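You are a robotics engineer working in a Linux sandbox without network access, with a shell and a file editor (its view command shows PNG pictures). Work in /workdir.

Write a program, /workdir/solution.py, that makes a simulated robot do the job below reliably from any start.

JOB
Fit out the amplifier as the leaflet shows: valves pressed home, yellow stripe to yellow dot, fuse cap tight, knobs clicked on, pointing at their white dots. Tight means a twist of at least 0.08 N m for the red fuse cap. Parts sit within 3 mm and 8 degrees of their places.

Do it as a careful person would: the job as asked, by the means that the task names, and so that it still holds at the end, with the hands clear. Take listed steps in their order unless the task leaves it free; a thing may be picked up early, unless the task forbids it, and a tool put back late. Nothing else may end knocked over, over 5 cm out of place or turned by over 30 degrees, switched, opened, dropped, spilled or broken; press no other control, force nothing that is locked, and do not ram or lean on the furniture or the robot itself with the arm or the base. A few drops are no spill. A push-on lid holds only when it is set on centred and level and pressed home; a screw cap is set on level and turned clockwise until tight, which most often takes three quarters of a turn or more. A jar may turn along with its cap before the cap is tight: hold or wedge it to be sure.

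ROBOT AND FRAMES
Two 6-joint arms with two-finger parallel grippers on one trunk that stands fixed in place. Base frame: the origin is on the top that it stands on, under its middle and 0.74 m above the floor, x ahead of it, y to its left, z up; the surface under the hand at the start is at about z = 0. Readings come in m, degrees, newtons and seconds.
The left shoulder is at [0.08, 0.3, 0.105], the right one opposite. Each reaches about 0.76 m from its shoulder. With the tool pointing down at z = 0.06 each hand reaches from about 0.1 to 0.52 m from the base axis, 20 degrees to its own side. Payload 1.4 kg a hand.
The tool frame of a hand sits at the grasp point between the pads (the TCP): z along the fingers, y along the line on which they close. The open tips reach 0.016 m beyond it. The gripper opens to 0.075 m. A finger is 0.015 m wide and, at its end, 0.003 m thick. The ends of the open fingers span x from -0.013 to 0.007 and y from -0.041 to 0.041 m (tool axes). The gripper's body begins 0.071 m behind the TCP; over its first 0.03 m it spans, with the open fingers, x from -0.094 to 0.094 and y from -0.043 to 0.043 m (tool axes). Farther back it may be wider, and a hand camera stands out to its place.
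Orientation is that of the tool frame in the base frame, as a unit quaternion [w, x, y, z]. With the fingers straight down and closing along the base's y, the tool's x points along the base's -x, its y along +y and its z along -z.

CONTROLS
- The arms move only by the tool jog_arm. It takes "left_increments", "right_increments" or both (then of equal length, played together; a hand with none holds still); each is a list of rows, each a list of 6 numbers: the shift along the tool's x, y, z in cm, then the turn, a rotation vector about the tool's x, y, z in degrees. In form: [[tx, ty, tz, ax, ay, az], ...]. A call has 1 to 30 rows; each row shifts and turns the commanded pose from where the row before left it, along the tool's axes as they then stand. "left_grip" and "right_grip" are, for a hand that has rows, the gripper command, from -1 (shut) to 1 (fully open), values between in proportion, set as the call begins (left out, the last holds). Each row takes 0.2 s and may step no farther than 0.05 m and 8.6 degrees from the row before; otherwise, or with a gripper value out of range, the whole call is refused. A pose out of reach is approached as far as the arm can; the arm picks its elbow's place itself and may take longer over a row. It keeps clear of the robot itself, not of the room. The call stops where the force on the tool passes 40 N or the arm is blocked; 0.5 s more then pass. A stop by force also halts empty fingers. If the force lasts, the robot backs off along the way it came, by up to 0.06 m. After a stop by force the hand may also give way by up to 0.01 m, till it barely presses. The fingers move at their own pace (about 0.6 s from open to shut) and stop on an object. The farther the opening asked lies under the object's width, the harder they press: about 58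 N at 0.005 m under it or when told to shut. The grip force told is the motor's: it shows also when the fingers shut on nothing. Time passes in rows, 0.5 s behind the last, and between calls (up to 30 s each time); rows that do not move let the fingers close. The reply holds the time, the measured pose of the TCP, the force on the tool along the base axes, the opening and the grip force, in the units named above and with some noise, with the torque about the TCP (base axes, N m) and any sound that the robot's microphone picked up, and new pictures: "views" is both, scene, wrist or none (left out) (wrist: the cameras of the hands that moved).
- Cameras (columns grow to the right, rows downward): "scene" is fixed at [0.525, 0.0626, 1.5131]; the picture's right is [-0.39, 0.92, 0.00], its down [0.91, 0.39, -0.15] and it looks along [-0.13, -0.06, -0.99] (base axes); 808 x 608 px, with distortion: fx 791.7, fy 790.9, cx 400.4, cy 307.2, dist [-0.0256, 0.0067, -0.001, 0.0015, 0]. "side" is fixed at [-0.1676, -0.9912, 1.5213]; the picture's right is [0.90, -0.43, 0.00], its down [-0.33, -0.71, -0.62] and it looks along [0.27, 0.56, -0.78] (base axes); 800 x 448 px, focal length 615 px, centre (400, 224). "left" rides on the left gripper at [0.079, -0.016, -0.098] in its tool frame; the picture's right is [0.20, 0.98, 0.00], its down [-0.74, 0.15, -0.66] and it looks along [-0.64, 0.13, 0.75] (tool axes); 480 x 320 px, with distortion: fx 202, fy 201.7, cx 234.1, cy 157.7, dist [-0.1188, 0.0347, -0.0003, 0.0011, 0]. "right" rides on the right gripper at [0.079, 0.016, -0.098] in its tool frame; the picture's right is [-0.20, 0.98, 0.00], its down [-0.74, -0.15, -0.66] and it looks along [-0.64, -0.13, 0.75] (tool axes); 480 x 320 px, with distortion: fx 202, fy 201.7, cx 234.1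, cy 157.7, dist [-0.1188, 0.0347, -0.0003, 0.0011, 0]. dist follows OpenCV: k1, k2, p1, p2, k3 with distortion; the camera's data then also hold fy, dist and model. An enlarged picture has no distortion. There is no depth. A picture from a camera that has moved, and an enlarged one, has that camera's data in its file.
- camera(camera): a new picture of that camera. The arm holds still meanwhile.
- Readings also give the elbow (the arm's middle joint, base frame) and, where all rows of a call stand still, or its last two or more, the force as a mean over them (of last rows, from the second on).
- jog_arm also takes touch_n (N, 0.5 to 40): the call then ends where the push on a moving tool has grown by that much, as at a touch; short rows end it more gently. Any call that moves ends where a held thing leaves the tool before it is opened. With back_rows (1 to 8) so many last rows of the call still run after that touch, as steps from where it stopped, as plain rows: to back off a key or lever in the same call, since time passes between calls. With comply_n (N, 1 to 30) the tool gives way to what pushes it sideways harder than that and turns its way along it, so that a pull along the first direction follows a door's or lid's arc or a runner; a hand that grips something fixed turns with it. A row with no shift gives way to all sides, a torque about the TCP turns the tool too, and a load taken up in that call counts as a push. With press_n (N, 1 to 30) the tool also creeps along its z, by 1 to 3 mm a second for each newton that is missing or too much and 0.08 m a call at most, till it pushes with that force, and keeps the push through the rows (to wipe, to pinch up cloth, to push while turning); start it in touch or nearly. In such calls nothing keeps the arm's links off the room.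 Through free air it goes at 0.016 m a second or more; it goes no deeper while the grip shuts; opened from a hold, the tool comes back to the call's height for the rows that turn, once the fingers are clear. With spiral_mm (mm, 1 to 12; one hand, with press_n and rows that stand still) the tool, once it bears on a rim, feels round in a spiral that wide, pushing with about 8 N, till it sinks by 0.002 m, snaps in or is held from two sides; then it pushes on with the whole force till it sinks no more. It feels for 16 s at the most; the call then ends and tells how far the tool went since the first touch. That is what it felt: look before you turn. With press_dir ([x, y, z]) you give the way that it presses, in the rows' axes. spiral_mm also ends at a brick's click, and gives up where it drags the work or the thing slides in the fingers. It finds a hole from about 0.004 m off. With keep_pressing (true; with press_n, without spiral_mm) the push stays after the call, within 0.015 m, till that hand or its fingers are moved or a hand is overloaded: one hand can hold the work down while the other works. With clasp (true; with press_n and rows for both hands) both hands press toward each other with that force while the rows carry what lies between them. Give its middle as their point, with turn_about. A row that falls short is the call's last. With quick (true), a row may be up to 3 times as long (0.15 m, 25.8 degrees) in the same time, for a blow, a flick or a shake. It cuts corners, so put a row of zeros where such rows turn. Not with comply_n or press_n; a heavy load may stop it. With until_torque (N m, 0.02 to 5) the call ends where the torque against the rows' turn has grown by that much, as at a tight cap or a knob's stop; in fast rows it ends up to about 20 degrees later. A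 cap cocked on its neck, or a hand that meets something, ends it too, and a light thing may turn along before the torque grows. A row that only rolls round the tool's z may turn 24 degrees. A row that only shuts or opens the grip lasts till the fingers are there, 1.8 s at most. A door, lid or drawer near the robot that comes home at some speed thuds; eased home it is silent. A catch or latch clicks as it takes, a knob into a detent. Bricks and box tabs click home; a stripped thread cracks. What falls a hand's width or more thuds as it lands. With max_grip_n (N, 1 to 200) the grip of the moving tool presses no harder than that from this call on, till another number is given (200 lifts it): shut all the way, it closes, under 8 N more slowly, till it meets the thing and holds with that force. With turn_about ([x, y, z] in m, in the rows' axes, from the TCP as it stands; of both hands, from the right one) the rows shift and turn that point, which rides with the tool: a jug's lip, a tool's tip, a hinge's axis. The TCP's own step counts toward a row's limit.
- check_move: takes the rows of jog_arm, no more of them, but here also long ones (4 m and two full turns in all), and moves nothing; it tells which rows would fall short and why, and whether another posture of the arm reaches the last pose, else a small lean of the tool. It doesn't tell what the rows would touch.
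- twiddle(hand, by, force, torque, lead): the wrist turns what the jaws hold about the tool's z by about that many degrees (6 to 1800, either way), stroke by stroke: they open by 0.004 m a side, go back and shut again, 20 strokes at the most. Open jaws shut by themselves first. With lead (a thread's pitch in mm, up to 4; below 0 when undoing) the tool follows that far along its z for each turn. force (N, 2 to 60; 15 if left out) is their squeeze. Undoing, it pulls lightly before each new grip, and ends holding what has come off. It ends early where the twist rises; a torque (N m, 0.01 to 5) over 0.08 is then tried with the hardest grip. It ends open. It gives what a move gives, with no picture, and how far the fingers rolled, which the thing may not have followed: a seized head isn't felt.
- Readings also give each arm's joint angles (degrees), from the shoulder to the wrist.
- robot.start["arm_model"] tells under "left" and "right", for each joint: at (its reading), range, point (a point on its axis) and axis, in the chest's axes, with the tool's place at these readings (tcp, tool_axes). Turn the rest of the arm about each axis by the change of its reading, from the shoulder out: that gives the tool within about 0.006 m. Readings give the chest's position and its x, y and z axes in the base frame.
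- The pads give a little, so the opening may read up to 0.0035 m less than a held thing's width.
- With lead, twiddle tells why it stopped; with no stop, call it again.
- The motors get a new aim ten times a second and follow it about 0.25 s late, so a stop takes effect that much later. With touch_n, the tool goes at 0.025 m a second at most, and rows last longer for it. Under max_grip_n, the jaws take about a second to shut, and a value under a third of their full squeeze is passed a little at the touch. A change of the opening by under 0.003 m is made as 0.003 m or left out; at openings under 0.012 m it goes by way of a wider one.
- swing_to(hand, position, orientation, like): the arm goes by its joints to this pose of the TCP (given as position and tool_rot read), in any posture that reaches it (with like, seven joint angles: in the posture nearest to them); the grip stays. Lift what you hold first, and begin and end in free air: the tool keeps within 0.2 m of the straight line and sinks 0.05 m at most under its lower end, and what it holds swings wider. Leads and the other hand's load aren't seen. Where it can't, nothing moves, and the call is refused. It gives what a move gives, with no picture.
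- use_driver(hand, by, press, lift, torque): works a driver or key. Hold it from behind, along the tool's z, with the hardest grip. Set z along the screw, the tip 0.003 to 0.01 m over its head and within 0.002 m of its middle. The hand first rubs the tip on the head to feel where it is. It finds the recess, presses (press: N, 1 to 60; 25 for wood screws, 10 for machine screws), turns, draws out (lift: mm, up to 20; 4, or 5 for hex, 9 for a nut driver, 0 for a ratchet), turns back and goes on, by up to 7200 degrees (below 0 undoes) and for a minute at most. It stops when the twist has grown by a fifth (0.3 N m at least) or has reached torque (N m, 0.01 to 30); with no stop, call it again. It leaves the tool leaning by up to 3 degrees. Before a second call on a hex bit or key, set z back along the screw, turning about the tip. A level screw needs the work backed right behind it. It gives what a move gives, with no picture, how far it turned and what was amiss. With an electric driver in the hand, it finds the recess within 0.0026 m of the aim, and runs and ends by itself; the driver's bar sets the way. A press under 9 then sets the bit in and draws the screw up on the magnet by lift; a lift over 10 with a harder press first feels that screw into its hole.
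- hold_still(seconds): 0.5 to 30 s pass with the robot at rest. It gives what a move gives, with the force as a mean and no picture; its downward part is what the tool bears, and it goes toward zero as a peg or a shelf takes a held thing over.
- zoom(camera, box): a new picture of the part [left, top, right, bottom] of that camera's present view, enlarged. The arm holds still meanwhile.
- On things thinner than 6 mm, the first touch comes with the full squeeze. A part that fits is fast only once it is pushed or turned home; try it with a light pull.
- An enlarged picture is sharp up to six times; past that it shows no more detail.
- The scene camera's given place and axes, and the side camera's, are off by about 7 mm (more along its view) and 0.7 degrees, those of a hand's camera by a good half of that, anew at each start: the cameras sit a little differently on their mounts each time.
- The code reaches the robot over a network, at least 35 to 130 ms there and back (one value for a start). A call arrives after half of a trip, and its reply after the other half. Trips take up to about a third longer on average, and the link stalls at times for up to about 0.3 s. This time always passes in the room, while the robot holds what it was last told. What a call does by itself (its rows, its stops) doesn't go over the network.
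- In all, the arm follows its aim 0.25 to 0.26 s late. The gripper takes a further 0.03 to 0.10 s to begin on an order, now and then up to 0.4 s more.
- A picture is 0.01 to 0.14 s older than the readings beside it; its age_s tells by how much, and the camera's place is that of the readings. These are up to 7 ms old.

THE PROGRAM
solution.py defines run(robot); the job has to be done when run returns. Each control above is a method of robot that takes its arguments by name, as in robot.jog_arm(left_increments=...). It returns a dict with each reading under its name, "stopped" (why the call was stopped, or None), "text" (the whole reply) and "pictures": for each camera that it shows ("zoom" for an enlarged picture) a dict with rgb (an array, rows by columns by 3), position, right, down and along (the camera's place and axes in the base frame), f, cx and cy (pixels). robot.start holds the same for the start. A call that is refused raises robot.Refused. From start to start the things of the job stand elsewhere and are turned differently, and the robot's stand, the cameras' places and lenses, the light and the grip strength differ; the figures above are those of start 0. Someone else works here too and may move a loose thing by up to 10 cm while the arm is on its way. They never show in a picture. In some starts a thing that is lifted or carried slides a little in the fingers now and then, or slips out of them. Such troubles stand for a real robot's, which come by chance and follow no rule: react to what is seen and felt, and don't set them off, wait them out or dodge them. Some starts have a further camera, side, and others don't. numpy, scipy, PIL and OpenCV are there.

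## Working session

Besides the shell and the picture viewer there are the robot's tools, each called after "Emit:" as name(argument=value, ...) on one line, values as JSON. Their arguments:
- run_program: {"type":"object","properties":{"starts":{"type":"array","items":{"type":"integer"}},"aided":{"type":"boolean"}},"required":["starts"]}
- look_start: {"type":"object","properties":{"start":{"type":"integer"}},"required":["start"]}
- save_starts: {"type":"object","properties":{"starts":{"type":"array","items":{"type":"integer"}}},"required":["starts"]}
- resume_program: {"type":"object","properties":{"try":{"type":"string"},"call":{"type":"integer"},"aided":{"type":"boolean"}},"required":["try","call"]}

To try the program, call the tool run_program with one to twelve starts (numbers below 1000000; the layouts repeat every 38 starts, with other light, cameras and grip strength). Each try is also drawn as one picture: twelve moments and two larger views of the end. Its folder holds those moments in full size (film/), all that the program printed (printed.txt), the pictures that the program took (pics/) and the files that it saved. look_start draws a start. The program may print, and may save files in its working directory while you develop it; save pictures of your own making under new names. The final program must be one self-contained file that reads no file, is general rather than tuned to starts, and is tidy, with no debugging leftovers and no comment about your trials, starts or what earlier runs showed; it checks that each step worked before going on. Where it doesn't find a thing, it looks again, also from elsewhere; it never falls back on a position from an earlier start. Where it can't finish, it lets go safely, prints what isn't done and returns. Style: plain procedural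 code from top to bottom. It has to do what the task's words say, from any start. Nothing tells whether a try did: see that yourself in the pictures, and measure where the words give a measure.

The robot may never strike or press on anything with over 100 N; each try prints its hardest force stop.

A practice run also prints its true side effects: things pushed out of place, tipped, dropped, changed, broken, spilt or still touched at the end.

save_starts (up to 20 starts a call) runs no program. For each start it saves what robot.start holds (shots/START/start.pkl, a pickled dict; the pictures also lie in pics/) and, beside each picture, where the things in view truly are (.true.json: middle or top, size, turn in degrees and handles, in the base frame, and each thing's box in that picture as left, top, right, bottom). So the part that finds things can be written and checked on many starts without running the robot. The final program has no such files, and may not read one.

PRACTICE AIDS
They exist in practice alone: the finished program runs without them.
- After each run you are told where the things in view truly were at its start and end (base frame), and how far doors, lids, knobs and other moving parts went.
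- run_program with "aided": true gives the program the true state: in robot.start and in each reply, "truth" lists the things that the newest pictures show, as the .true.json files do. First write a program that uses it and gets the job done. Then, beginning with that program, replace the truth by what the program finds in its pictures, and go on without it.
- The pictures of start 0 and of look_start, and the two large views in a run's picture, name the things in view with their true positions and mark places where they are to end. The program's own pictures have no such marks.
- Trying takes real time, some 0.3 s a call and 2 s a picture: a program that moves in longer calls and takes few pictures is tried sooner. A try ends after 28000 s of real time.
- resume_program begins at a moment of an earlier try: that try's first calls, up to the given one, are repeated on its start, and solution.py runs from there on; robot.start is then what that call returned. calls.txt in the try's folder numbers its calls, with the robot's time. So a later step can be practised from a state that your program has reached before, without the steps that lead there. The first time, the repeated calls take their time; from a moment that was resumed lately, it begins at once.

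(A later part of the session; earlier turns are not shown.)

```bash
cd /workdir && cat src/a_geometry.py src/b_world.py
```

```text
"""Fit out the valve amplifier as its leaflet shows.

The chassis is the measuring standard: the fixed cameras and both arms are
calibrated against its sockets, and all poses (4x4 matrices, metres) live in
the frame that results.  Each part is then found, picked up, set down and
gripped anew where its final grip is out of reach, fitted, and checked.
"""
from types import SimpleNamespace

import cv2
import numpy as np
from scipy import ndimage
from scipy.optimize import least_squares
from scipy.spatial import ConvexHull
from scipy.spatial.transform import Rotation

MM = 0.001
DEG = np.pi / 180
UP = np.array([0.0, 0.0, 1.0])

S = SimpleNamespace()  # what is known of the robot and the table during a run


class Setback(Exception):
    """A step did not work out; the caller looks again and tries anew."""


# ---------------------------------------------------------------- poses

def turn(axis, angle):
    """Rotation(s) about the x (0), y (1) or z (2) axis."""
    angle = np.asarray(angle, float)
    i, j = (axis + 1) % 3, (axis + 2) % 3
    pose = np.zeros(angle.shape + (4, 4))
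    pose[..., axis, axis] = pose[..., 3, 3] = 1
    pose[..., i, i] = pose[..., j, j] = np.cos(angle)
    pose[..., j, i] = np.sin(angle)
    pose[..., i, j] = -pose[..., j, i]
    return pose


def shift(vector):
    vector = np.asarray(vector, float)
    pose = np.tile(np.eye(4), vector.shape[:-1] + (1, 1))
    pose[..., :3, 3] = vector
    return pose


def lifted(pose, height):
    return shift(np.multiply.outer(height, UP)) @ pose


def inverse(pose):
    result = pose.copy()
    result[..., :3, :3] = np.swapaxes(pose[..., :3, :3], -1, -2)
    result[..., :3, 3] = -(result[..., :3, :3] @ pose[..., :3, 3:])[..., 0]
    return result


def carry(pose, points):
    """Points (m, 3) moved by one pose or by many."""
    points = np.asarray(points, float)
    moved = np.atleast_2d(points) @ np.swapaxes(pose[..., :3, :3], -1, -2) + pose[..., None, :3, 3]
    return moved[..., 0, :] if points.ndim == 1 else moved


def from_vector(vector):
    """Pose from a shift and a rotation vector."""
    pose = shift(vector[..., :3])
    pose[..., :3, :3] = Rotation.from_rotvec(vector[..., 3:]).as_matrix()
    return pose


def to_vector(pose):
    return np.concatenate([pose[..., :3, 3], Rotation.from_matrix(pose[..., :3, :3]).as_rotvec()], -1)


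def length(vector):
    return np.linalg.norm(vector, axis=-1)


def unit(vector):
    return vector / np.maximum(length(vector), 1e-12)[..., None]


def wrap(angle):
    return (angle + np.pi) % (2 * np.pi) - np.pi


def heading(pose):
    return np.arctan2(pose[..., 1, 0], pose[..., 0, 0])


def lean(pose):
    """Angle between a pose's z axis and the vertical."""
    return np.arccos(np.clip(pose[..., 2, 2], -1, 1))


def upright(pose):
    """The pose with its lean taken out by the shortest turn."""
    axis = unit(np.cross(pose[:3, 2], UP) + [1e-12, 0, 0])
    result = from_vector(np.r_[0, 0, 0, axis * lean(pose)]) @ pose
    result[:3, 3] = pose[:3, 3]
    return result


def lattice(*axes):
    """All combinations of the given coordinates, one per row."""
    return np.stack(np.meshgrid(*axes, indexing="ij"), -1).reshape(-1, len(axes))


# ---------------------------------------------------------------- arm kinematics

SIDE = {"left": 1.0, "right": -1.0}
OTHER = {"left": "right", "right": "left"}
UPPER_ARM, FOREARM, WRIST = 0.264, np.array([0.245, 0.0, 0.06]), 0.074
FLANGE = turn(1, np.pi / 2) @ shift([0.044, 0.0, 0.1663])
STIFFNESS = np.array([80.0, 80.0, 80.0, 10.0, 10.0, 10.0])  # N m / rad
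LINK_MASS = np.array([1.47, 0.98, 0.87, 0.7])
JOINT_AXIS = (2, 1, 1, 1, 2, 0)
LOW = np.array([-148, -88, -88, -88, -88, -118]) * DEG
HIGH = np.array([148, 118, 85, 88, 88, 118]) * DEG


def shoulder(hand):
    return np.array([0.06, 0.3 * SIDE[hand], 0.105])


def link_frames(hand, joints):
    """Nominal frames of the six joints, then of the tool."""
    steps = (shoulder(hand), [0.02, 0, 0], [0, 0, UPPER_ARM], FOREARM, [WRIST, 0, 0], [0, 0, 0])
    frames = [np.eye(4)]
    for k, step in enumerate(steps):
        frames.append(frames[-1] @ shift(step) @ turn(JOINT_AXIS[k], joints[..., k]))
    return frames[1:] + [frames[-1] @ FLANGE]


def nominal_joints(hand, pose):
    """Joint angles for a tool pose, and whether the arm is long enough for it."""
    wrist = pose @ inverse(FLANGE)
    reach = wrist[..., :3, 3] - shoulder(hand)
    swing = np.arctan2(reach[..., 1], reach[..., 0])
    axes = turn(2, -swing) @ wrist
    pitch = np.arctan2(-axes[..., 2, 0], axes[..., 0, 0])
    out = np.hypot(reach[..., 0], reach[..., 1]) - 0.02 - WRIST * np.cos(pitch)
    up = reach[..., 2] + WRIST * np.sin(pitch)
    span, fore = np.hypot(out, up), length(FOREARM)
    at_shoulder = (UPPER_ARM ** 2 + span ** 2 - fore ** 2) / (2 * UPPER_ARM * span)
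    at_elbow = (span ** 2 - UPPER_ARM ** 2 - fore ** 2) / (2 * UPPER_ARM * fore)
    second = np.arctan2(out, up) - np.arccos(np.clip(at_shoulder, -1, 1))
    third = np.arccos(np.clip(at_elbow, -1, 1)) - np.arctan2(FOREARM[0], FOREARM[2])
    joints = np.stack([swing, second, third, wrap(pitch - second - third),
                       np.arcsin(np.clip(axes[..., 1, 0], -1, 1)),
                       np.arctan2(-axes[..., 1, 2], axes[..., 1, 1])], -1)
    return joints, np.abs(at_elbow) < 1


def joint_torques(frames, point, force):
    """Torque about each joint of a force that acts at a point."""
    return np.stack([(np.cross(point - frame[..., :3, 3], force) * frame[..., :3, axis]).sum(-1)
                     for frame, axis in zip(frames, JOINT_AXIS)], -1)


def gravity_torques(hand, joints):
    frames = link_frames(hand, joints)
    origin = [frame[..., :3, 3] for frame in frames]
    centres = ((origin[1] + origin[2]) / 2, (origin[2] + origin[3]) / 2, origin[4],
               carry(frames[6], [-0.044, 0, -0.1]))
    return sum(joint_torques(frames, centre, -9.8 * mass * UP) * (np.arange(6) <= last)
               for centre, mass, last in zip(centres, LINK_MASS, (1, 2, 3, 5)))


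def true_frames(hand, joints, errors=None):
    """Where the links truly are at these joint readings.

    `errors` has four rows: joint zeros, joint sag per N m, the pose error of
    the arm's base, and that of the camera's mount.
    """
    zero, sag, base, _ = S.arm[hand].errors if errors is None else errors
    base = shift(shoulder(hand)) @ from_vector(base) @ shift(-shoulder(hand))
    return [base @ frame for frame in link_frames(hand, joints + zero + sag * gravity_torques(hand, joints))]


def tool_at(hand, joints):
    return true_frames(hand, joints)[6]


def joints_for(hand, pose):
    """Joint readings at which the tool truly has a pose, and their room to the joint limits."""
    zero, sag, base, _ = S.arm[hand].errors
    base = shift(shoulder(hand)) @ from_vector(base) @ shift(-shoulder(hand))
    joints, reached = nominal_joints(hand, inverse(base) @ pose)
    joints = joints - zero - sag * gravity_torques(hand, joints - zero)
    straight = joints[..., 2] + np.arctan2(FOREARM[0], FOREARM[2]) - 12 * DEG
    room = np.minimum(np.minimum(joints - LOW, HIGH - joints).min(-1), straight)
    return joints, np.where(reached, room, -1.0)


# ---------------------------------------------------------------- shapes

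# The chassis frame has x along the long side and y toward the transformers.
PLATE, SOCKET_TOP, HOLDER_TOP, SHAFT_TOP = 52 * MM, 66 * MM, 74 * MM, 68 * MM
SOCKETS = np.array([[x, y, SOCKET_TOP / MM] for x, y in
                    ((-124, 6), (-66, 6), (-8, 6), (50, 6), (118, 6), (-124, -58), (-60, -58))]) * MM
HOLDER = np.array([-4 * MM, -58 * MM, HOLDER_TOP])
SHAFTS = np.array([[x, -58, SHAFT_TOP / MM] for x in (44, 85, 126)]) * MM
YELLOW_DOTS = SOCKETS - [0, 13.5 * MM, 0]
WHITE_DOTS = np.array([[x, -39 * MM, PLATE] for x in SHAFTS[:, 0]])
BLOCK_TOP = 18 * MM
HOLES = {"large block": lattice((-33, 33), (-70, 0, 70), [18]) * MM, "small block": np.array([[-27, 0, 18]]) * MM}
FUSE_HOLE = np.array([33, 0, 18]) * MM
CELL, CLUTTER_TOP = 2 * MM, 26 * MM


def box(x, y, z, rounding=0.0):
    """A solid from its spans in mm; `rounding` rounds its upright edges."""
    spans = np.array([x, y, z]) * MM
    return spans.mean(1), (spans[:, 1] - spans[:, 0]) / 2, rounding * MM


def rod(radius, bottom, top, x=0.0, y=0.0):
    return box((x - radius, x + radius), (y - radius, y + radius), (bottom, top), radius)


SOLIDS = {
    "tall": [rod(16, 0, 22), rod(14.5, 22, 91), rod(10, -13, 0)],
    "short": [rod(16, 0, 22), rod(14, 22, 58), rod(10, -13, 0)],
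    "fat": [rod(16, 0, 102), rod(19.5, 32, 80), rod(22, 44, 70), rod(10, -13, 0)],
    "can": [rod(19.5, 0, 79)],
    "fuse": [rod(3, 0, 32)],
    "cap": [rod(13, 0, 26)],
    "knob": [rod(12, 0, 18)],
    "large block": [box((-60, 60), (-100, 100), (0, 18))],
    "small block": [box((-56, 56), (-28, 28), (0, 18))],
    "chassis": ([box((-164, 164), (-112, 112), (0, PLATE / MM + 2)), rod(8, 0, HOLDER_TOP / MM, *HOLDER[:2] / MM)]
                + [box(x, (50, 105), (0, 104), 5) for x in ((-144, -72), (-56, 16), (54, 143))]
                + [rod(17, 0, z, x, y) for x, y, z in SOCKETS / MM]
                + [rod(3, 0, z, x, y) for x, y, z in SHAFTS / MM]),
    "leaflet": [box((-220, 220), (-10, 305), (-120, 8))],
    "clutter": [box((0, 760), (0, 1600), (0, CLUTTER_TOP / MM))],
    "mast": [rod(60, 0, 80), rod(45, 0, 900)],
    "pedestal": [rod(38, -105, 35), box((-40, 40), (-100, 100), (-105, -97))],
    "upper arm": [box((-32, 32), (-42, 42), (-32, 300), 15)],
    "forearm": [box((-35, 40), (-40, 40), (-35, 90), 10), box((0, 215), (-34, 34), (25, 92), 10)],
    "hand": [box((-150, 110), (-70, 70), (-280, 20), 30)],
}
CORNERS = {kind: np.concatenate([centre + half * lattice((-1, 1), (-1, 1), (-1, 1)) for centre, half, _ in solids])
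           for kind, solids in SOLIDS.items()}


def thing(kind, pose, **more):
    """A thing on the table: `checked` from close by, `spun` if its mark lies toward +x, `home` once it is fitted."""
    return SimpleNamespace(kind=kind, pose=pose, checked=False, spun=False, home=False, **more)


def solid_distance(solids, points):
    """Signed distance of points from a set of solids."""
    nearest = np.inf
    for centre, half, rounding in solids:
        x, y, z = (np.abs(points[..., k] - centre[k]) - half[k] for k in range(3))
        x, y = x + rounding, y + rounding
        flat = np.hypot(np.maximum(x, 0), np.maximum(y, 0)) + np.minimum(np.maximum(x, y), 0) - rounding
        solid = np.hypot(np.maximum(flat, 0), np.maximum(z, 0)) + np.minimum(np.maximum(flat, z), 0)
        nearest = np.minimum(nearest, solid)
    return nearest


def clutter_distance(item, points):
    """Distance of points from the things that are no part of the job, as mapped on the table."""
    cells = np.clip(np.rint(points[:, :2] / CELL).astype(int), 0, np.array(item.map.shape) - 1)
    flat, z = item.map[cells[:, 0], cells[:, 1]], points[:, 2] - CLUTTER_TOP
    return np.hypot(np.maximum(flat, 0), np.maximum(z, 0)) + np.minimum(np.maximum(flat, z), 0)


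def corners(item):
    return carry(item.pose, CORNERS[item.kind])


def gap(points, radii, things, table=0.0, enough=0.05):
    """Least gap between each set of balls (n, m, 3) and the things or the table, if not enough."""
    flat, size = points.reshape(-1, 3), np.broadcast_to(radii, points.shape[:-1]).ravel()
    low, high = np.ascontiguousarray(flat.T) - size - enough, np.ascontiguousarray(flat.T) + size + enough
    least, most, nearest = low.min(1, initial=9), high.max(1, initial=-9), flat[:, 2] - table
    for item in things:
        hull = corners(item)
        start, end = hull.min(0), hull.max(0)
        if (start < most).all() and (end > least).all():
            near = np.flatnonzero((low[2] < end[2]) & (low[0] < end[0]) & (high[0] > start[0])
                                  & (low[1] < end[1]) & (high[1] > start[1]))
            local = carry(inverse(item.pose), flat[near])
            found = clutter_distance(item, local) if item.kind == "clutter" else solid_distance(SOLIDS[item.kind], local)
            nearest[near] = np.minimum(nearest[near], found)
    return (nearest - size).reshape(points.shape[:-1]).min(-1, initial=enough)


def finger_back(z):
    """The x of a finger's slanting edge at this z, both in mm in the tool frame."""
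    return np.interp(z, (-52, -36, -10, 16), (-93, -55, -30, -6))


def finger_balls(opening):
    """Rows of x, y, z and radius that outline the fingers in the tool frame."""
    rows = []
    for z in (16.5, 11, 5, -2, -10, -18, -26, -35, -44, -53):
        radius = np.interp(z, (-43, -25, -10, 16), (10, 6, 3, 1.5))
        front, back = 6.5 - radius, finger_back(z) + radius
        for x in np.linspace(front, back, int((front - back) / (4 + 1.2 * radius)) + 2):
            rows += [(x, side * (opening / MM / 2 + radius), z, radius) for side in (-1, 1)]
    return np.array(rows) * MM


def body_balls(hand):
    """Balls that outline the rest of the gripper and its camera."""
    rows = [(x, y, -72, 14) for x in (-82, -57, -32, -6) for y in (-32, -11, 11, 32)]
    rows += [(-44, 0, z, 32) for z in (-105, -135, -165)] + [(-80, 0, -96, 18)]
    rows += [(x, -SIDE[hand] * x / 5, -117 + x / 10, 8) for x in (0, 15, 30, 45, 60)]
    return np.array(rows + [(87, -18 * SIDE[hand], -108, 21)]) * MM


def part_balls(kind):
    """Balls that outline a round part in its own frame."""
    rows = []
    for centre, half, radius in SOLIDS[kind]:
        rim = min(radius, 5 * MM)
        for z in np.linspace(rim - half[2], half[2] - rim, int(half[2] / (8 * MM)) + 2) + centre[2]:
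            rows += [(*(radius - rim) * np.array([np.cos(a), np.sin(a)]), z, rim) for a in np.arange(8) * np.pi / 4]
    return np.array(rows)


ARM_BALLS = {1: [(0, 0, 150, 42), (0, 0, 205, 45), (0, 0, 264, 55)],
             2: [(0, 0, 50, 52), (50, 0, 60, 42), (95, 0, 60, 38), (140, 0, 60, 38), (185, 0, 60, 40), (245, 0, 60, 48)],
             3: [(37, 0, 0, 38), (74, 0, 0, 36), (74, 0, 42, 36), (74, 0, 80, 38)]}


def arm_things(hand, joints):
    frames = true_frames(hand, joints)
    return [thing("upper arm", frames[1]), thing("forearm", frames[2]), thing("hand", frames[6])]


def fixed_things():
    """The robot's mast and the pedestals of its arms."""
    pedestals = [shift(shoulder(hand) + S.arm[hand].errors[2, :3]) for hand in SIDE]
    middle = np.mean([S.arm[hand].errors[2, :3] for hand in SIDE], 0)
    return [thing("mast", shift(middle))] + [thing("pedestal", pose) for pose in pedestals]


def clearance(hand, joints, balls, things, enough=0.05):
    """Least gap to the things and to the arm itself at each row of joint readings.

    `balls` is what rides on the tool besides the gripper's body: fingers and load.
    """
    frames = true_frames(hand, joints)
    balls = np.vstack([balls, body_balls(hand)])
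    at_tool = carry(frames[6], balls[:, :3])
    links = [np.array(ARM_BALLS[k]) * MM for k in ARM_BALLS]
    points = np.concatenate([at_tool] + [carry(frames[k], link[:, :3]) for k, link in zip(ARM_BALLS, links)], -2)
    radii = np.concatenate([balls[:, 3]] + [link[:, 3] for link in links])
    room = gap(points, radii, things + fixed_things(), 0.0, enough)
    for kind, frame in (("upper arm", frames[1]), ("forearm", frames[2])):
        own = solid_distance(SOLIDS[kind], carry(inverse(frame) @ frames[6], balls[:, :3])) - balls[:, 3]
        room = np.where(own.min(-1) < 8 * MM, -0.01, room)
    return room
```

```bash
cd /workdir && cat src/c_motion.py src/d_cameras.py
```

```text
# ---------------------------------------------------------------- moving

HEADROOM = 0.13  # all loose things are lower than this
LEEWAY = np.array([0.8, 1.2, 1.2, 2.5, 2.5, 2.5]) * DEG  # how far an aim may lead a joint in free air


def read_pose(reply, hand):
    pose = shift(reply[hand + "_position"])
    pose[:3, :3] = Rotation.from_quat(reply[hand + "_tool_rot"], scalar_first=True).as_matrix()
    return pose


def take_in(reply):
    for hand, arm in S.arm.items():
        arm.joints = nominal_joints(hand, read_pose(reply, hand))[0]
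        arm.opening = reply[hand + "_grip_width"]
    S.reply, S.clicked = reply, S.clicked or "snap" in str(reply.get("heard"))


def tool(hand):
    return tool_at(hand, S.arm[hand].joints)


def subdivided(start, end, step):
    """Joint rows from just after `start` to `end`, none farther apart than `step`."""
    return np.linspace(start, end, int(np.abs(end - start).max() / step) + 2)[1:]


def row_poses(hand, start, end, pace):
    """Nominal tool poses, one per row, along a straight line in joint space."""
    poses = link_frames(hand, np.vstack([start, subdivided(start, end, 0.25 * DEG)]))[6]
    steps = to_vector(inverse(poses[:-1]) @ poses[1:])
    effort = np.maximum(length(steps[:, :3]) / 0.04, length(steps[:, 3:]) / (7.5 * DEG))
    effort = np.r_[0, np.cumsum(np.maximum(effort, np.abs(end - start).max() / len(steps) / (9 * DEG)))] / pace
    shares = np.interp(np.linspace(0, effort[-1], int(effort[-1]) + 2)[1:], effort, np.linspace(0, 1, len(effort)))
    return list(link_frames(hand, start + shares[:, None] * (end - start))[6])


def send(hand, aims, pace=1.0, **options):
    """Lead the commanded joints through these aims; a repeated aim makes a pause."""
    arm = S.arm[hand]
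    poses = [link_frames(hand, arm.aim)[6]]
    for start, end in zip([arm.aim] + list(aims), aims):
        poses += row_poses(hand, start, end, pace)
    poses = np.array(poses)
    rows = (to_vector(inverse(poses[:-1]) @ poses[1:]) * np.repeat([100, 1 / DEG], 3)).tolist()
    arm.aim = np.array(aims[-1])
    for first in range(0, len(rows), 30):
        take_in(S.robot.jog_arm(**{hand + "_increments": rows[first:first + 30]}, **options))
        if S.reply["stopped"]:
            reason = S.reply["stopped"]
            ease(hand)
            raise Setback(f"the {hand} arm stopped: {reason}")


def ease(hand):
    """Command the pose that the arm has got to, so that it presses no more."""
    S.arm[hand].aim = S.arm[hand].joints
    try:
        take_in(S.robot.swing_to(hand=hand, position=S.reply[hand + "_position"],
                                 orientation=S.reply[hand + "_tool_rot"]))
    except S.robot.Refused:
        log('EASE REFUSED')  # dev
        take_in(S.robot.hold_still(seconds=0.5))


def set_jaws(hand, opening, force=200):
    arm = S.arm[hand]
    arm.asked = opening
    send(hand, [arm.aim], **{hand + "_grip": float(np.clip(opening / 0.0375 - 1, -1, 1))}, max_grip_n=force)


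def load_balls(hand):
    """Balls for the fingers as they stand and for what they hold."""
    arm = S.arm[hand]
    balls = finger_balls(max(arm.opening, arm.asked))
    if arm.held:
        load = part_balls(arm.held.kind)
        balls = np.vstack([balls, np.c_[carry(arm.hold, load[:, :3]), load[:, 3]]])
    return balls


def obstacles(hand, *spared):
    spared = spared + tuple(arm.held for arm in S.arm.values())
    things = [item for item in S.things if not any(item is other for other in spared)]
    return things + arm_things(OTHER[hand], S.arm[OTHER[hand]].joints)


def lowest(hand, joints, balls):
    """Height of the lowest point of the hand and its load."""
    balls = np.vstack([balls, body_balls(hand)])
    return (carry(tool_at(hand, joints), balls[:, :3])[..., 2] - balls[:, 3]).min(-1)


def plan_path(hand, start, end, margin, climb):
    """Joint waypoints that keep a margin to everything, by growing trees from both ends.

    Away from its ends the path climbs (metres per radian) over whatever may stand about unseen.
    """
    balls, things = load_balls(hand), obstacles(hand)
    ends = np.array([start, end])
    at_ends, low_ends = clearance(hand, ends, balls, things) - 2 * MM, lowest(hand, ends, balls) - 2 * MM
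    weights = np.array([1.0, 1.0, 0.8, 0.5, 0.4, 0.3])

    def free_part(a, b):
        rows = subdivided(a * weights, b * weights, 1.2 * DEG) / weights
        from_ends = length((rows[:, None] - ends) * weights)
        needed = np.minimum(margin, (at_ends + 0.05 * from_ends).min(1))
        height = np.minimum(HEADROOM, (low_ends + climb * from_ends).min(1))
        blocked = np.flatnonzero((clearance(hand, rows, balls, things) < needed) | (lowest(hand, rows, balls) < height))
        return rows[:max(blocked[0] - 1, 0)] if len(blocked) else rows, not len(blocked)

    def grow(tree, target):
        parent = length((np.array([node for node, _ in tree]) - target) * weights).argmin()
        rows, reached = free_part(tree[parent][0], target)
        if len(rows):
            tree.append((rows[-1], parent))
        return len(rows) > 0, reached

    def branch(tree):
        nodes, index = [], len(tree) - 1
        while index is not None:
            node, index = tree[index]
            nodes.append(node)
        return nodes

    if free_part(start, end)[1]:
        return [end]
    trees = [(start, None)], [(end, None)]
    for attempt in range(500):
        one, other = trees[attempt % 2], trees[1 - attempt % 2]
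        spread = min(8 + attempt / 2, 60) * DEG
        target = one[0][0] + S.random.uniform(0, 0.6) * (other[0][0] - one[0][0]) + S.random.normal(0, spread, 6)
        target = np.clip(target, LOW + 4 * DEG, HIGH - 4 * DEG)
        target[2] = max(target[2], -60 * DEG)
        if grow(one, target)[0] and grow(other, one[-1][0])[1]:
            break
    else:
        return None
    path = branch(trees[0])[::-1] + branch(trees[1])[1:]
    for _ in range(30):
        i, j = np.sort(S.random.uniform(0, len(path) - 1, 2))
        a, b = (path[int(k)] + k % 1 * (path[int(k) + 1] - path[int(k)]) for k in (i, j))
        if int(i) < int(j) and free_part(a, b)[1]:
            path = path[:int(i) + 1] + [a, b] + path[int(j) + 1:]
    kept = [0]
    while kept[-1] < len(path) - 1:
        kept.append(next(k for k in range(len(path) - 1, kept[-1], -1)
                         if k == kept[-1] + 1 or free_part(path[kept[-1]], path[k])[1]))
    return [path[k] for k in kept[1:]]


def travel(hand, joints):
    """Go to these joint readings round whatever is in the way."""
    arm = S.arm[hand]
    for margin, climb in ((0.03, 0.2), (0.02, 0.05), (0.01, 0.0)):
        path = plan_path(hand, arm.aim, joints, margin, climb)
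        if path:
            arm.refuge = None
            send(hand, np.repeat(path, 2, axis=0))
            arm.refuge = tool(hand)  # where to draw back to after a setback
            return
    raise Setback(f"no free path for the {hand} arm")


def parked(hand, swing=125):
    return np.array([swing * SIDE[hand], -15, 10, 75, 0, 0]) * DEG


def park(hand, swing=125):
    if np.abs(S.arm[hand].aim - parked(hand, swing)).max() > DEG:
        travel(hand, parked(hand, swing))


def between(start, end, step=0.012):
    """Poses along a straight line from just after `start` to `end`."""
    change = to_vector(inverse(start) @ end)
    count = int(max(length(change[:3]) / step, length(change[3:]) / (4 * DEG))) + 2
    return start @ from_vector(np.linspace(0, 1, count)[1:, None] * change)


def glide(hand, pose, pace=0.3):
    """Move the tool along a straight line."""
    arm = S.arm[hand]
    joints, room = joints_for(hand, between(tool(hand), pose))
    if room.min() < -0.5 * DEG:
        raise Setback(f"a pose is out of the {hand} arm's reach")
    send(hand, joints + np.clip(arm.aim - arm.joints, -0.5 * DEG, 0.5 * DEG), pace)


def steer(hand, pose, point=(0.0, 0.0, 0.0), tolerance=0.7 * MM):
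    """Correct the tool's pose till a point on it is in place, the height counting less; returns what is left."""
    arm, wanted = S.arm[hand], joints_for(hand, pose)[0]
    for corrections in range(7):
        miss = length((carry(tool(hand), point) - carry(pose, point)) * [1, 1, 0.5])
        if miss < tolerance or corrections == 6:
            return miss
        send(hand, [wanted + np.clip(arm.aim - wanted + 0.8 * (wanted - arm.joints), -LEEWAY, LEEWAY)])


def bearing(hand, pose, point, force, twist=0.0):
    """The joint aim with which the tool, held up at this pose, presses down at a point and twists about the vertical."""
    joints = joints_for(hand, pose)[0]
    frames = true_frames(hand, joints)
    upward = np.array([frame[2, axis] for frame, axis in zip(frames, JOINT_AXIS)])
    return joints + (joint_torques(frames, carry(pose, point), -force * UP) + twist * upward) / STIFFNESS


# ---------------------------------------------------------------- cameras

def stated_pose(picture):
    axes = np.stack([picture["right"], picture["down"], picture["along"]], 1)
    pose = shift(picture["position"])
    pose[:3, :3] = Rotation.from_matrix(axes).as_matrix()
    return pose


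def hand_camera(hand, joints, errors=None):
    errors = S.arm[hand].errors if errors is None else errors
    return true_frames(hand, joints, errors)[6] @ S.arm[hand].mount @ from_vector(errors[3])


def camera_pose(camera):
    return S.scene_pose if camera == "scene" else hand_camera(camera, S.arm[camera].joints)


def raw_pixels(camera, pose, points):
    """Where points fall in a camera's plain, distorted picture."""
    lens = S.lens[camera]
    local = carry(inverse(pose), points)
    flat = local[..., :2] / np.maximum(local[..., 2:], 1e-3)
    square = np.minimum((flat ** 2).sum(-1, keepdims=True), 3.0)
    k1, k2 = lens.get("dist", (0, 0))[:2]
    return flat * (1 + k1 * square + k2 * square ** 2) * lens["f"] + [lens["cx"], lens["cy"]]


def picture_size(camera):
    return np.array(S.lens[camera]["rgb"].shape[1::-1])


def in_frame(camera, pose, points, border=10):
    pixels = raw_pixels(camera, pose, points)
    return ((pixels > border) & (pixels < picture_size(camera) - border)).all(-1)


def around(points, border):
    """Points that enclose the given ones with a border."""
    return (np.atleast_2d(points)[:, None] + border * np.vstack([np.eye(3), -np.eye(3)])).reshape(-1, 3)


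def look(camera, points=None):
    """An undistorted picture that is enlarged to just show these points."""
    size = picture_size(camera)
    middle, half = size / 2, size / 2
    if points is not None:
        pixels = np.clip(raw_pixels(camera, camera_pose(camera), points), 0, size)
        half = half * np.clip(((np.ptp(pixels, axis=0) + 6) / size).max(), 1 / 6, 1)
        middle = np.clip((pixels.min(0) + pixels.max(0)) / 2, half, size - half)
    picture = S.robot.zoom(camera=camera, box=[int(round(v)) for v in np.r_[middle - half, middle + half]])
    return as_view(camera, picture["pictures"]["zoom"])


def as_view(camera, picture):
    view = SimpleNamespace(camera=camera, rgb=picture["rgb"].astype(np.float32), f=picture["f"],
                           centre=np.array([picture["cx"], picture["cy"]]) - 0.5, pose=S.scene_pose,
                           size=np.array(picture["rgb"].shape[1::-1]), colours={})
    if camera != "scene":
        view.joints = nominal_joints(camera, stated_pose(picture) @ inverse(S.arm[camera].mount))[0]
        view.pose = hand_camera(camera, view.joints)
    view.robot = robot_balls(view)
    return view


def project(view, points, pose=None):
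    local = carry(inverse(view.pose if pose is None else pose), points)
    return local[..., :2] / np.maximum(local[..., 2:], 1e-3) * view.f + view.centre


def sample(view, points, image=None):
    """The picture's values at world points (..., 3); NaN outside the picture."""
    image = view.rgb if image is None else image
    pixels = np.clip(project(view, points.reshape(-1, 3)), -9, 9999).astype(np.float32)
    padded = np.resize(pixels, (len(pixels) // 1000 + 1, 1000, 2))
    values = cv2.remap(image, padded, None, cv2.INTER_LINEAR, borderValue=(np.nan,) * 3)
    return values.reshape((-1,) + image.shape[2:])[:len(pixels)].reshape(points.shape[:-1] + image.shape[2:])


def plane_points(pose, half, step):
    """A grid on the x-y plane of a pose; the first index runs along x."""
    xs, ys = (np.arange(-round(h / step), round(h / step) + 1) * step for h in np.broadcast_to(half, 2))
    return carry(pose, lattice(xs, ys, [0.0])).reshape(len(xs), len(ys), 3)


def ring_mean(image, inner, outer):
    """Mean of an image over a ring (radii in cells) round each cell, leaving out NaN."""
    radius = np.hypot(*np.mgrid[-int(outer):int(outer) + 1, -int(outer):int(outer) + 1])
    ring = ((radius >= inner) & (radius <= outer)).astype(np.float32)
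    known = cv2.filter2D(np.isfinite(image).astype(np.float32), -1, ring)
    return np.where(known > 0.5 * ring.sum(), cv2.filter2D(np.nan_to_num(image), -1, ring) / (known + 1e-6), np.nan)


def peak(image):
    """Place (to a fraction of a cell) and value of an image's maximum; no value on its border."""
    i, j = np.unravel_index(image.argmax(), image.shape)
    if not (0 < i < image.shape[0] - 1 and 0 < j < image.shape[1] - 1):
        return np.array([i, j]), -np.inf
    lines = image[i - 1:i + 2, j], image[i, j - 1:j + 2]
    return np.array([i, j]) + [(a - c) / min(2 * (a - 2 * b + c), -1e-9) for a, b, c in lines], image[i, j]


# ---------------------------------------------------------------- the chassis as a measuring standard

def socket_pattern(view, guess, reach, turns, scales=(1.0,)):
    """Search round a guessed chassis pose for the seven white sockets.

    Returns the best chassis pose and, for each socket that shows, its number and pixel.
    """
    step, span = 2 * MM, 80
    points = plane_points(lifted(guess, SOCKET_TOP), reach + span * step, step)
    white = np.log(sample(view, points, view.rgb.min(2)) + 10)
    rim = ring_mean(white, 5.5, 7)
    response = np.nan_to_num(np.minimum(rim - ring_mean(white, 10, 12), 3 * (rim - ring_mean(white, 0, 5))))
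    response = np.clip(response, 0, 0.5)
    wide, size = ndimage.gaussian_filter(response, 1), len(response) - 2 * span
    best = (-1.0,)
    for angle, scale in lattice(turns, scales):
        cells = np.rint(carry(turn(2, angle), SOCKETS)[:, :2] * scale / step).astype(int) + span
        total = sum(wide[i:i + size, j:j + size] for i, j in cells)
        if total.max() > best[0]:
            best = total.max(), angle, cells, np.array(np.unravel_index(total.argmax(), total.shape))
    _, angle, cells, corner = best
    found = []
    for number, (i, j) in enumerate(cells + corner):
        place, value = peak(wide[i - 4:i + 5, j - 4:j + 5])
        if value > 0.1:
            found.append((number, project(view, points[int(i - 3.5 + place[0]), int(j - 3.5 + place[1])])))
    return guess @ shift(np.r_[(corner - size // 2) * step, 0]) @ turn(2, angle), found


MARKS = np.vstack([SOCKETS, YELLOW_DOTS, WHITE_DOTS])


def measure_marks(view, chassis, reach):
    """Number and pixel of each ring of pin holes and each dot that shows near its place."""
    step = MM / 4
    flat = plane_points(np.eye(4), 12 * MM, step)
    holes = carry(turn(2, (22.5 + 45 * np.arange(8)) * DEG), np.array([8.7 * MM, 0, 0]))
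    ring = cv2.GaussianBlur(np.float32(length(flat[:, :, None] - holes).min(2) > 1.3 * MM), (0, 0), 1.5)
    band = np.float32(np.abs(length(flat) - 9 * MM) < 2.4 * MM)
    dot = cv2.GaussianBlur(np.float32(length(flat) < 2 * MM), (0, 0), 1.5)[35:-35, 35:-35]
    grey, yellow = view.rgb.mean(2), view.rgb @ np.float32([1, 1, -2])
    found = []
    for number, mark in enumerate(MARKS):
        template, image, mask, needed = ((ring, grey, band, 0.6) if number < 7 else
                                         (dot, yellow if number < 14 else grey, None, 0.8))
        patch = sample(view, plane_points(chassis @ shift(mark), len(template) // 2 * step + reach, step), image)
        if np.isfinite(patch).all() and np.ptp(patch) > 30:
            match = cv2.matchTemplate(patch, template, cv2.TM_CCOEFF_NORMED, mask=mask)
            place, value = peak(np.nan_to_num(match, posinf=0, neginf=0))
            if value > needed:
                found.append((number, project(view, carry(chassis, mark + np.r_[place - len(match) // 2, 0] * step))))
    return found


def resect(view, chassis, found, doubt):
    """The camera pose from which the marks fall on their pixels, its covariance, and the marks that agree."""
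    marks, pixels = carry(chassis, MARKS[[number for number, _ in found]]), np.array([pixel for _, pixel in found])
    noise = 0.15 + 0.06 * MM * view.f / length(marks - view.pose[:3, 3]).mean()

    def misfit(change):
        return np.r_[(project(view, marks, view.pose @ from_vector(change)) - pixels).ravel() / noise,
                     change / np.repeat(doubt, 3)]

    fit = least_squares(misfit, np.zeros(6), loss="soft_l1", x_scale=0.01)
    agreeing = (length(fit.fun[:-6].reshape(-1, 2)) < 4).sum()
    return view.pose @ from_vector(fit.x), np.linalg.inv(fit.jac.T @ fit.jac), agreeing


def locate_camera(view, chassis, doubt):
    """Pose of a view as the chassis tells it, with its covariance; None if too little shows."""
    _, found = socket_pattern(view, chassis, 0.07, np.arange(-8, 9) * DEG, (0.9, 0.95, 1.0, 1.05, 1.1))
    trial = SimpleNamespace(**vars(view))
    for reach in (4 * MM, 2.5 * MM, 1.5 * MM, None):
        if len(found) < 4:
            return None
        trial.pose, covariance, agreeing = resect(view, chassis, found, doubt)
        found = measure_marks(trial, chassis, reach) if reach else found
    return (trial.pose, covariance) if agreeing >= 10 else None


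def chassis_from(view, guess, reach):
    """The level chassis pose that a view shows, taking the view's own pose as right."""
    chassis, _ = socket_pattern(view, guess, reach, np.arange(0, 360, 2) * DEG)
    for _ in range(2):
        located = locate_camera(view, chassis, (0.01, 0.7 * DEG))
        if located is None:
            return None
        seen = view.pose @ inverse(located[0]) @ chassis
        ray = seen[:3, 3] - view.pose[:3, 3]
        chassis = shift(seen[:3, 3] - ray * seen[2, 3] / ray[2]) @ turn(2, heading(seen))
    return chassis


def find_leaflet(view):
    """Pose of the leaflet's sloping face: the whitest patch of its size."""
    white = cv2.GaussianBlur(np.log(view.rgb.min(2) + 10), (0, 0), 1.5)
    edge = np.linspace(-1, 1, 15)
    rim = np.vstack([lattice(edge, (-1, 1), [0]), lattice((-1, 1), edge, [0])])
    inside, outside = (rim * [0.21 + d, 0.1485 + d, 0] + [0, 0.1485, 0] for d in (-0.008, 0.012))
    x, y, angle = lattice(np.arange(0.4, 0.8, 0.008), np.arange(-0.6, 0.4, 0.008), np.arange(-8, 9, 4) * DEG).T
    poses = shift(np.c_[x, y, 0 * x]) @ turn(2, angle - np.pi / 2) @ turn(0, 60 * DEG)
    inner, outer = (sample(view, carry(poses, points), white) for points in (inside, outside))
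    bright = inner > np.percentile(white, 80)
    return poses[np.nan_to_num(np.clip(inner - outer, -0.2, 0.2) * bright).sum(1).argmax()]


# ---------------------------------------------------------------- calibration

USUAL_ERRORS = np.array([np.zeros(6), [0, 0.04, 0.07, 0.3, 0.75, 0.5], [0, 0, 0, 0, -1.1, 0], np.zeros(6)]) * DEG
ERROR_SPREAD = np.array([np.full(6, 3 * DEG), np.array([0.01, 0.04, 0.05, 0.2, 0.5, 0.5]) * DEG,
                         np.repeat([0.02, 1 * DEG], 3), np.repeat([0.005, 0.4 * DEG], 3)])


def fit_arm(hand):
    """Fit the arm's errors to all camera poses located so far; returns each pose's misfit."""
    arm = S.arm[hand]
    joints, seen, covariance = (np.array(column) for column in zip(*arm.sightings))
    play = np.diag(np.repeat([0.4 * MM, 0.08 * DEG], 3) ** 2)
    weight = np.linalg.inv(np.linalg.cholesky(covariance + play))

    def misfit(scaled):
        errors = USUAL_ERRORS + scaled.reshape(4, 6) * ERROR_SPREAD
        return np.r_[(weight @ to_vector(inverse(seen) @ hand_camera(hand, joints, errors))[..., None]).ravel(), scaled]

    fit = least_squares(misfit, ((arm.errors - USUAL_ERRORS) / ERROR_SPREAD).ravel(), loss="soft_l1", f_scale=2.0)
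    arm.errors = USUAL_ERRORS + fit.x.reshape(4, 6) * ERROR_SPREAD
    return length(fit.fun[:-24].reshape(-1, 6))


def viewpoints(hand, target, distances, flattest, count):
    """Random joint readings at which the hand's camera has a point well ahead of the fingers."""
    slant, azimuth, roll, distance, ahead = S.random.uniform(
        (0, -np.pi, -np.pi, distances[0], 8 * DEG), (flattest, np.pi, np.pi, distances[1], 22 * DEG), (count, 5)).T
    cameras = (shift(target) @ turn(2, azimuth) @ turn(1, np.pi - slant) @ turn(2, roll)
               @ shift(np.multiply.outer(-distance, UP)) @ turn(0, -ahead))
    joints, room = joints_for(hand, cameras @ inverse(S.arm[hand].mount))
    return joints[(room > 6 * DEG) & (np.abs(joints[:, 4]) < 70 * DEG)]


def calibrate(hand, count=14):
    """Look at the chassis from many postures and fit the arm's errors."""
    arm = S.arm[hand]
    set_jaws(hand, 0.0, 5)
    marks, balls = carry(S.chassis.pose, MARKS), load_balls(hand)
    for _ in range(3):
        choices = viewpoints(hand, marks.mean(0), (0.2, 0.33), 50 * DEG, 12000)
        choices = choices[(clearance(hand, choices, balls, obstacles(hand)) > 0.045)
                          & (lowest(hand, choices, balls) > HEADROOM + 0.02)
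                          & in_frame(hand, hand_camera(hand, choices), marks, 20).all(1)]
        chosen = [choices[lowest(hand, choices, balls).argmax()]]
        while len(chosen) < count:
            chosen.append(choices[length((choices[:, None] - chosen) * [2, 2, 2, 1, 1, 0.7]).min(1).argmax()])
        joints = chosen[0]
        while chosen:
            joints = chosen.pop(length(np.array(chosen) - joints).argmin())
            travel(hand, joints)
            view = look(hand, around(marks, 0.015 if len(arm.sightings) > 2 else 0.05))
            located = locate_camera(view, S.chassis.pose, (0.03, 5 * DEG))
            if located:
                arm.sightings.append((view.joints, *located))
                misfits = fit_arm(hand)
        if len(arm.sightings) > 0.7 * count and np.median(misfits) < 3:
            return
    raise Setback(f"the {hand} arm could not be calibrated")
```

```bash
cd /workdir && cat src/e_outline.py
```

```text
# ---------------------------------------------------------------- fitting outlines to pictures

# What shows of each round part, in mm.  Sides: height and radius at both ends, and a
# weight; rims: height, radius and a weight.
VALVE_SIDES, VALVE_RIMS = [(1.5, 15.7, 19, 15.75, 2.0), (-10, 4, -2, 4, 0.3)], [(0.3, 15.65, 1.5)]
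SIDES = {
    "tall": VALVE_SIDES + [(25, 14.2, 80, 14.3, 0.5)],
    "short": VALVE_SIDES + [(25, 13.4, 48, 13.5, 0.5)],
    "fat": VALVE_SIDES + [(26, 15.4, 53, 21.7, 0.5), (63, 21.6, 80, 15.6, 0.4), (83, 15.5, 92, 15.5, 0.3)],
    "can": [(2, 19.45, 74, 19.45, 0.7)],
    "knob": [(1, 12.1, 16.5, 12.1, 1.0)],
    "cap": [(4, 13, 22, 13, 1.0)],
    "fuse": [(1, 3.05, 6, 3.05, 1.0), (8, 2.9, 24, 2.9, 0.5), (26, 3.05, 31, 3.05, 2.0)],
}
RIMS = {
    "tall": VALVE_RIMS + [(20.1, 15.8, 0.4), (32.3, 12.3, 0.5), (75, 12.3, 0.4)],
    "short": VALVE_RIMS + [(19.4, 15.9, 0.5), (26.3, 11.8, 0.4), (45.1, 11.5, 0.4)],
    "fat": VALVE_RIMS + [(20.3, 15.7, 0.6), (35.3, 13.4, 0.4), (84, 13, 0.4)],
    "can": [(0, 19.4, 0.7), (79, 17.3, 1.0), (79, 6.7, 3.0)],
    "knob": [(0.3, 12.1, 1.0), (17.4, 11.9, 1.0)],
    "cap": [(0, 12.4, 1.0), (25.6, 12.1, 1.0)],
    "fuse": [(0.4, 2.95, 1.0), (25.5, 3.0, 1.0), (31.6, 2.95, 1.0)],
}
DOMES = {"tall": (82.5, 13.7, 6.3, 0.8), "short": (50, 13.1, 7, 0.8), "fat": (93, 14, 8, 0.8)}
HEIGHT = {"tall": 91 * MM, "short": 58 * MM, "fat": 102 * MM, "can": 79 * MM, "knob": 18 * MM, "cap": 26 * MM,
          "fuse": 32 * MM, "large block": BLOCK_TOP, "small block": BLOCK_TOP}
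VALVES = ("tall", "short", "fat")
OPAQUE = {kind: [rod(15.3, 0.6, 19.5), rod(13.8, 1, 21.5), rod(6, 26, z), rod(radius - 1.5, z, z + 4)]
          for kind, (z, radius, _, _) in DOMES.items()}
OPAQUE.update(can=[rod(18.5, 0.5, 75), rod(16.5, 70, 78.5)], knob=[rod(11.4, 0.5, 17.3)], cap=[rod(11.9, 0.5, 25.3)],
              fuse=[rod(2.6, 0.5, 31.4)])
OPAQUE.update({kind: [(centre, half - 0.5 * MM, 0) for centre, half, _ in SOLIDS[kind]] for kind in HOLES})


def middle(item):
    return carry(item.pose, HEIGHT[item.kind] / 2 * UP)


def circle(z, radius, weight, x=0.0, y=0.0):
    angle = np.linspace(0, 2 * np.pi, int(2.5 * radius) + 6, endpoint=False)
    cos, sin, one = np.cos(angle), np.sin(angle), np.ones(len(angle))
    return np.c_[x + radius * cos, y + radius * sin, z * one, -sin, cos, 0 * one, weight * one]


def block_edges(kind):
    x, y, _ = SOLIDS[kind][0][1] / MM
    rows = [lattice(np.arange(4 - x, x, 5), (-y, y), (0, 18), [1], [0], [0], [0.5]),
            lattice((-x, x), np.arange(4 - y, y, 5), (0, 18), [0], [1], [0], [0.5])]
    rows += [circle(18, 10.25, 1.0, *hole[:2] / MM) for hole in HOLES[kind]]
    return rows + [circle(18, 4, 0.5, *FUSE_HOLE[:2] / MM)] * (kind == "small block")


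def dome_edge(eye, z, radius, rise, weight):
    stretch = np.array([radius, radius, rise])
    toward = unit((eye - z * UP) / stretch)
    level = unit(np.cross(toward, [1e-6, 0, 1]))
    axes = np.array([level, np.cross(toward, level), toward])
    rows = circle(0, radius, weight)
    points, tangents = rows[:, :3] / radius @ axes * stretch, unit(rows[:, 3:6] @ axes * stretch)
    return np.c_[points + z * UP, tangents, rows[:, 6]][points[:, 2] > -1]


def round_edges(kind, eye):
    away, bearing = np.hypot(*eye[:2]), np.arctan2(eye[1], eye[0])
    rows = [circle(*rim) for rim in RIMS[kind]] + ([dome_edge(eye, *DOMES[kind])] if kind in DOMES else [])
    for z0, r0, z1, r1, weight in SIDES[kind]:
        slope = (r1 - r0) / (z1 - z0)
        grazing = (r0 - slope * (z0 - eye[2])) / max(away, 1e-6)
        if abs(grazing) < 0.9:
            z = np.linspace(z0, z1, int((z1 - z0) / 2.5) + 2)
            for angle in bearing + np.array([-1, 1]) * np.arccos(grazing):
                out = np.array([np.cos(angle), np.sin(angle), 0])
                points = np.outer(r0 + slope * (z - z0), out) + np.outer(z, UP)
                rows.append(np.c_[points, np.tile(unit(slope * out + UP), (len(z), 1)), np.full(len(z), weight)])
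        elif abs(slope) > 0.1:
            rows.append(circle(*((z0, r0) if r0 > r1 else (z1, r1)), weight))
    return rows


def outline(kind, eye):
    """Points on the edges that an eye (in the thing's frame) sees, their tangents and weights."""
    rows = np.vstack(block_edges(kind) if kind in HOLES else round_edges(kind, eye / MM))
    return rows[:, :3] * MM, rows[:, 3:6], rows[:, 6]


def robot_balls(view):
    """Balls in the world that cover the robot as it stands when a picture is taken."""
    found = []
    for hand, arm in S.arm.items():
        frames = true_frames(hand, view.joints if hand == view.camera else arm.joints)
        groups = [(6, finger_balls(arm.opening)), (6, body_balls(hand)[:-1 if hand == view.camera else None])]
        groups += [(k, np.array(balls) * MM) for k, balls in ARM_BALLS.items() if hand != view.camera]
        groups += [(k, lattice([0], [0], heights, [radius]) * MM)
                   for k, heights, radius in ((0, (-75, -45), 36), (1, (0, 45, 95), 44))]
        found += [np.c_[carry(frames[k], balls[:, :3]), balls[:, 3] * 1.15 + MM] for k, balls in groups]
    return np.vstack(found)


def toward_eye(view, points):
    """Steps from each point toward a view's camera."""
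    return points[:, None] + unit(view.pose[:3, 3] - points)[:, None] * np.geomspace(1.5 * MM, 0.12, 20)[:, None]


def facing(view, points, item):
    """Which points an item's own body leaves in sight."""
    return solid_distance(OPAQUE[item.kind], carry(inverse(item.pose), toward_eye(view, points))).min(1) > 0


def in_sight(view, points, others=()):
    """Which points lie in a picture, hidden neither by the robot nor by these things."""
    eye = view.pose[:3, 3]
    centres = view.robot[:, :3] - eye
    along = unit(points - eye) @ centres.T
    seen = ~((along > 0) & (along < length(points - eye)[:, None])
             & ((centres ** 2).sum(1) - along ** 2 < view.robot[:, 3] ** 2)).any(1)
    seen &= (np.abs(project(view, points) + 0.5 - view.size / 2) < view.size / 2 - 3).all(1)
    if others and seen.any():
        seen[seen] = gap(toward_eye(view, points[seen]), np.zeros(1), others, -1.0, 0.0) > -MM
    return seen


def edge_profiles(view, item, reach, others):
    """How strong an edge the picture has across each visible point of an item's outline.

    Returns the points, the directions across, weights, strengths from 0 to 1 at 49
    offsets within the reach, and the weights of the points that other things hide.
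    """
    eye = view.pose[:3, 3]
    points, tangents, weights = outline(item.kind, carry(inverse(item.pose), eye))
    points, tangents = carry(item.pose, points), tangents @ item.pose[:3, :3].T
    across = np.cross(tangents, unit(points - eye))
    weights, across = weights * length(across), unit(across)
    front, seen = facing(view, points, item), in_sight(view, points, others)
    covered = weights[front & ~seen]
    points, tangents, across, weights = (column[front & seen] for column in (points, tangents, across, weights))
    if not len(points):
        return points, across, weights, np.zeros((0, 49)), covered
    step, pixel = reach / 24, length(points - eye).mean() / view.f
    fine = int(np.ceil(step / pixel))
    blur = max(1.0 * pixel, 0.7 * step, 0.2 * MM)
    offsets = np.arange(-28 * fine, 28 * fine + 1) * step / fine
    grid = (points[:, None, None] + tangents[:, None, None] * np.linspace(-0.9, 0.9, 5)[:, None, None] * MM
            + across[:, None, None] * offsets[:, None])
    colours = np.log(sample(view, grid).mean(1) + 25)
    slope = length(ndimage.gaussian_filter1d(colours, blur * fine / step, axis=1, order=1)) * blur * fine / step
    strength = np.nan_to_num(slope[:, 4 * fine:-4 * fine:fine])
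    return points, across, weights, strength / (strength + 0.06), covered


def fit_outline(item, views, frame, doubt, others=()):
    """Move an item till its outline lies on the pictures' edges.

    `doubt` tells how far it may shift along and turn about the axes of `frame`.
    Returns the new pose and how well edges back the outline there, from 0 to 1.
    """
    doubt, state = np.array(doubt, float), np.zeros(6)
    trial = thing(item.kind, item.pose)
    spread = max(doubt[:3].max(), doubt[3:].max() * HEIGHT[item.kind] / 2)
    for reach, stepper in ((max(3 * spread, 4 * MM), best_step), (3.5 * MM, best_step), (2 * MM, fine_step),
                           (2 * MM, fine_step), (2 * MM, None)):
        points, across, weights, strength, covered = map(
            np.concatenate, zip(*(edge_profiles(view, trial, reach, others) for view in views)))
        if weights.sum() < 6:
            return item.pose, 0.0
        if stepper:
            centre = carry(frame, doubt[:3] * state[:3])
            effect = np.c_[across @ frame[:3, :3], np.cross(points - centre, across) @ frame[:3, :3]] * doubt
            state = state + stepper(effect / (reach / 24), weights, strength, state)
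            trial.pose = frame @ from_vector(doubt * state) @ inverse(frame) @ item.pose
    crests = (strength[:, 1:-1] > strength[:, :-2]) & (strength[:, 1:-1] >= strength[:, 2:])
    hits = (strength[:, 1:-1] * crests * np.exp(-0.5 * (np.arange(-23, 24) / 7) ** 2)).max(1)
    return trial.pose, hits @ weights / max(weights.sum(), 0.7 * (weights.sum() + covered.sum()))


def best_step(effect, weights, strength, state):
    """Random search, ever narrower, for the change of state that gathers most edge strength."""
    best = np.zeros(6)
    rows = np.arange(len(effect))
    shape = np.linalg.cholesky(np.linalg.inv(np.eye(6) + (effect.T * weights) @ effect / weights.sum() / 14 ** 2))
    for width in (1.0, 0.6, 0.35, 0.2, 0.1):
        smooth = ndimage.gaussian_filter1d(strength, 2.5 * width, axis=1)
        smooth[:, [0, -1]] = strength.mean(1, keepdims=True)
        steps = best + np.vstack([np.zeros(6), S.random.normal(0, width, (800, 6)) @ shape.T])
        gathered = smooth[rows, np.clip(np.rint(steps @ effect.T).astype(int) + 24, 0, 48)] @ weights
        best = steps[(gathered - 0.25 * ((state + steps) ** 2).sum(1)).argmax()]
    return best


def fine_step(effect, weights, strength, state):
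    """Robust least-squares change of state toward the nearest strong edges."""
    rows = np.arange(len(effect))
    place = np.clip((strength * np.exp(-0.5 * ((np.arange(49) - 24) / 16) ** 2)).argmax(1), 1, 47)
    for _ in range(3):
        a, b, c = (strength[rows, place + k] for k in (-1, 0, 1))
        place = np.clip(place + (c > b) * 1 - (a > b), 1, 47)
    offsets = place - 24 + np.clip((a - c) / np.minimum(2 * (a - 2 * b + c), -1e-6), -1, 1)
    change = np.zeros(6)
    for scale in (10, 6, 3.6, 3.6):
        trust = weights * (b / 6) ** 2 / (1 + ((offsets - effect @ change) / scale) ** 2)
        change = np.linalg.solve((effect.T * trust) @ effect + np.eye(6), (effect.T * trust) @ offsets - state)
    return change
```

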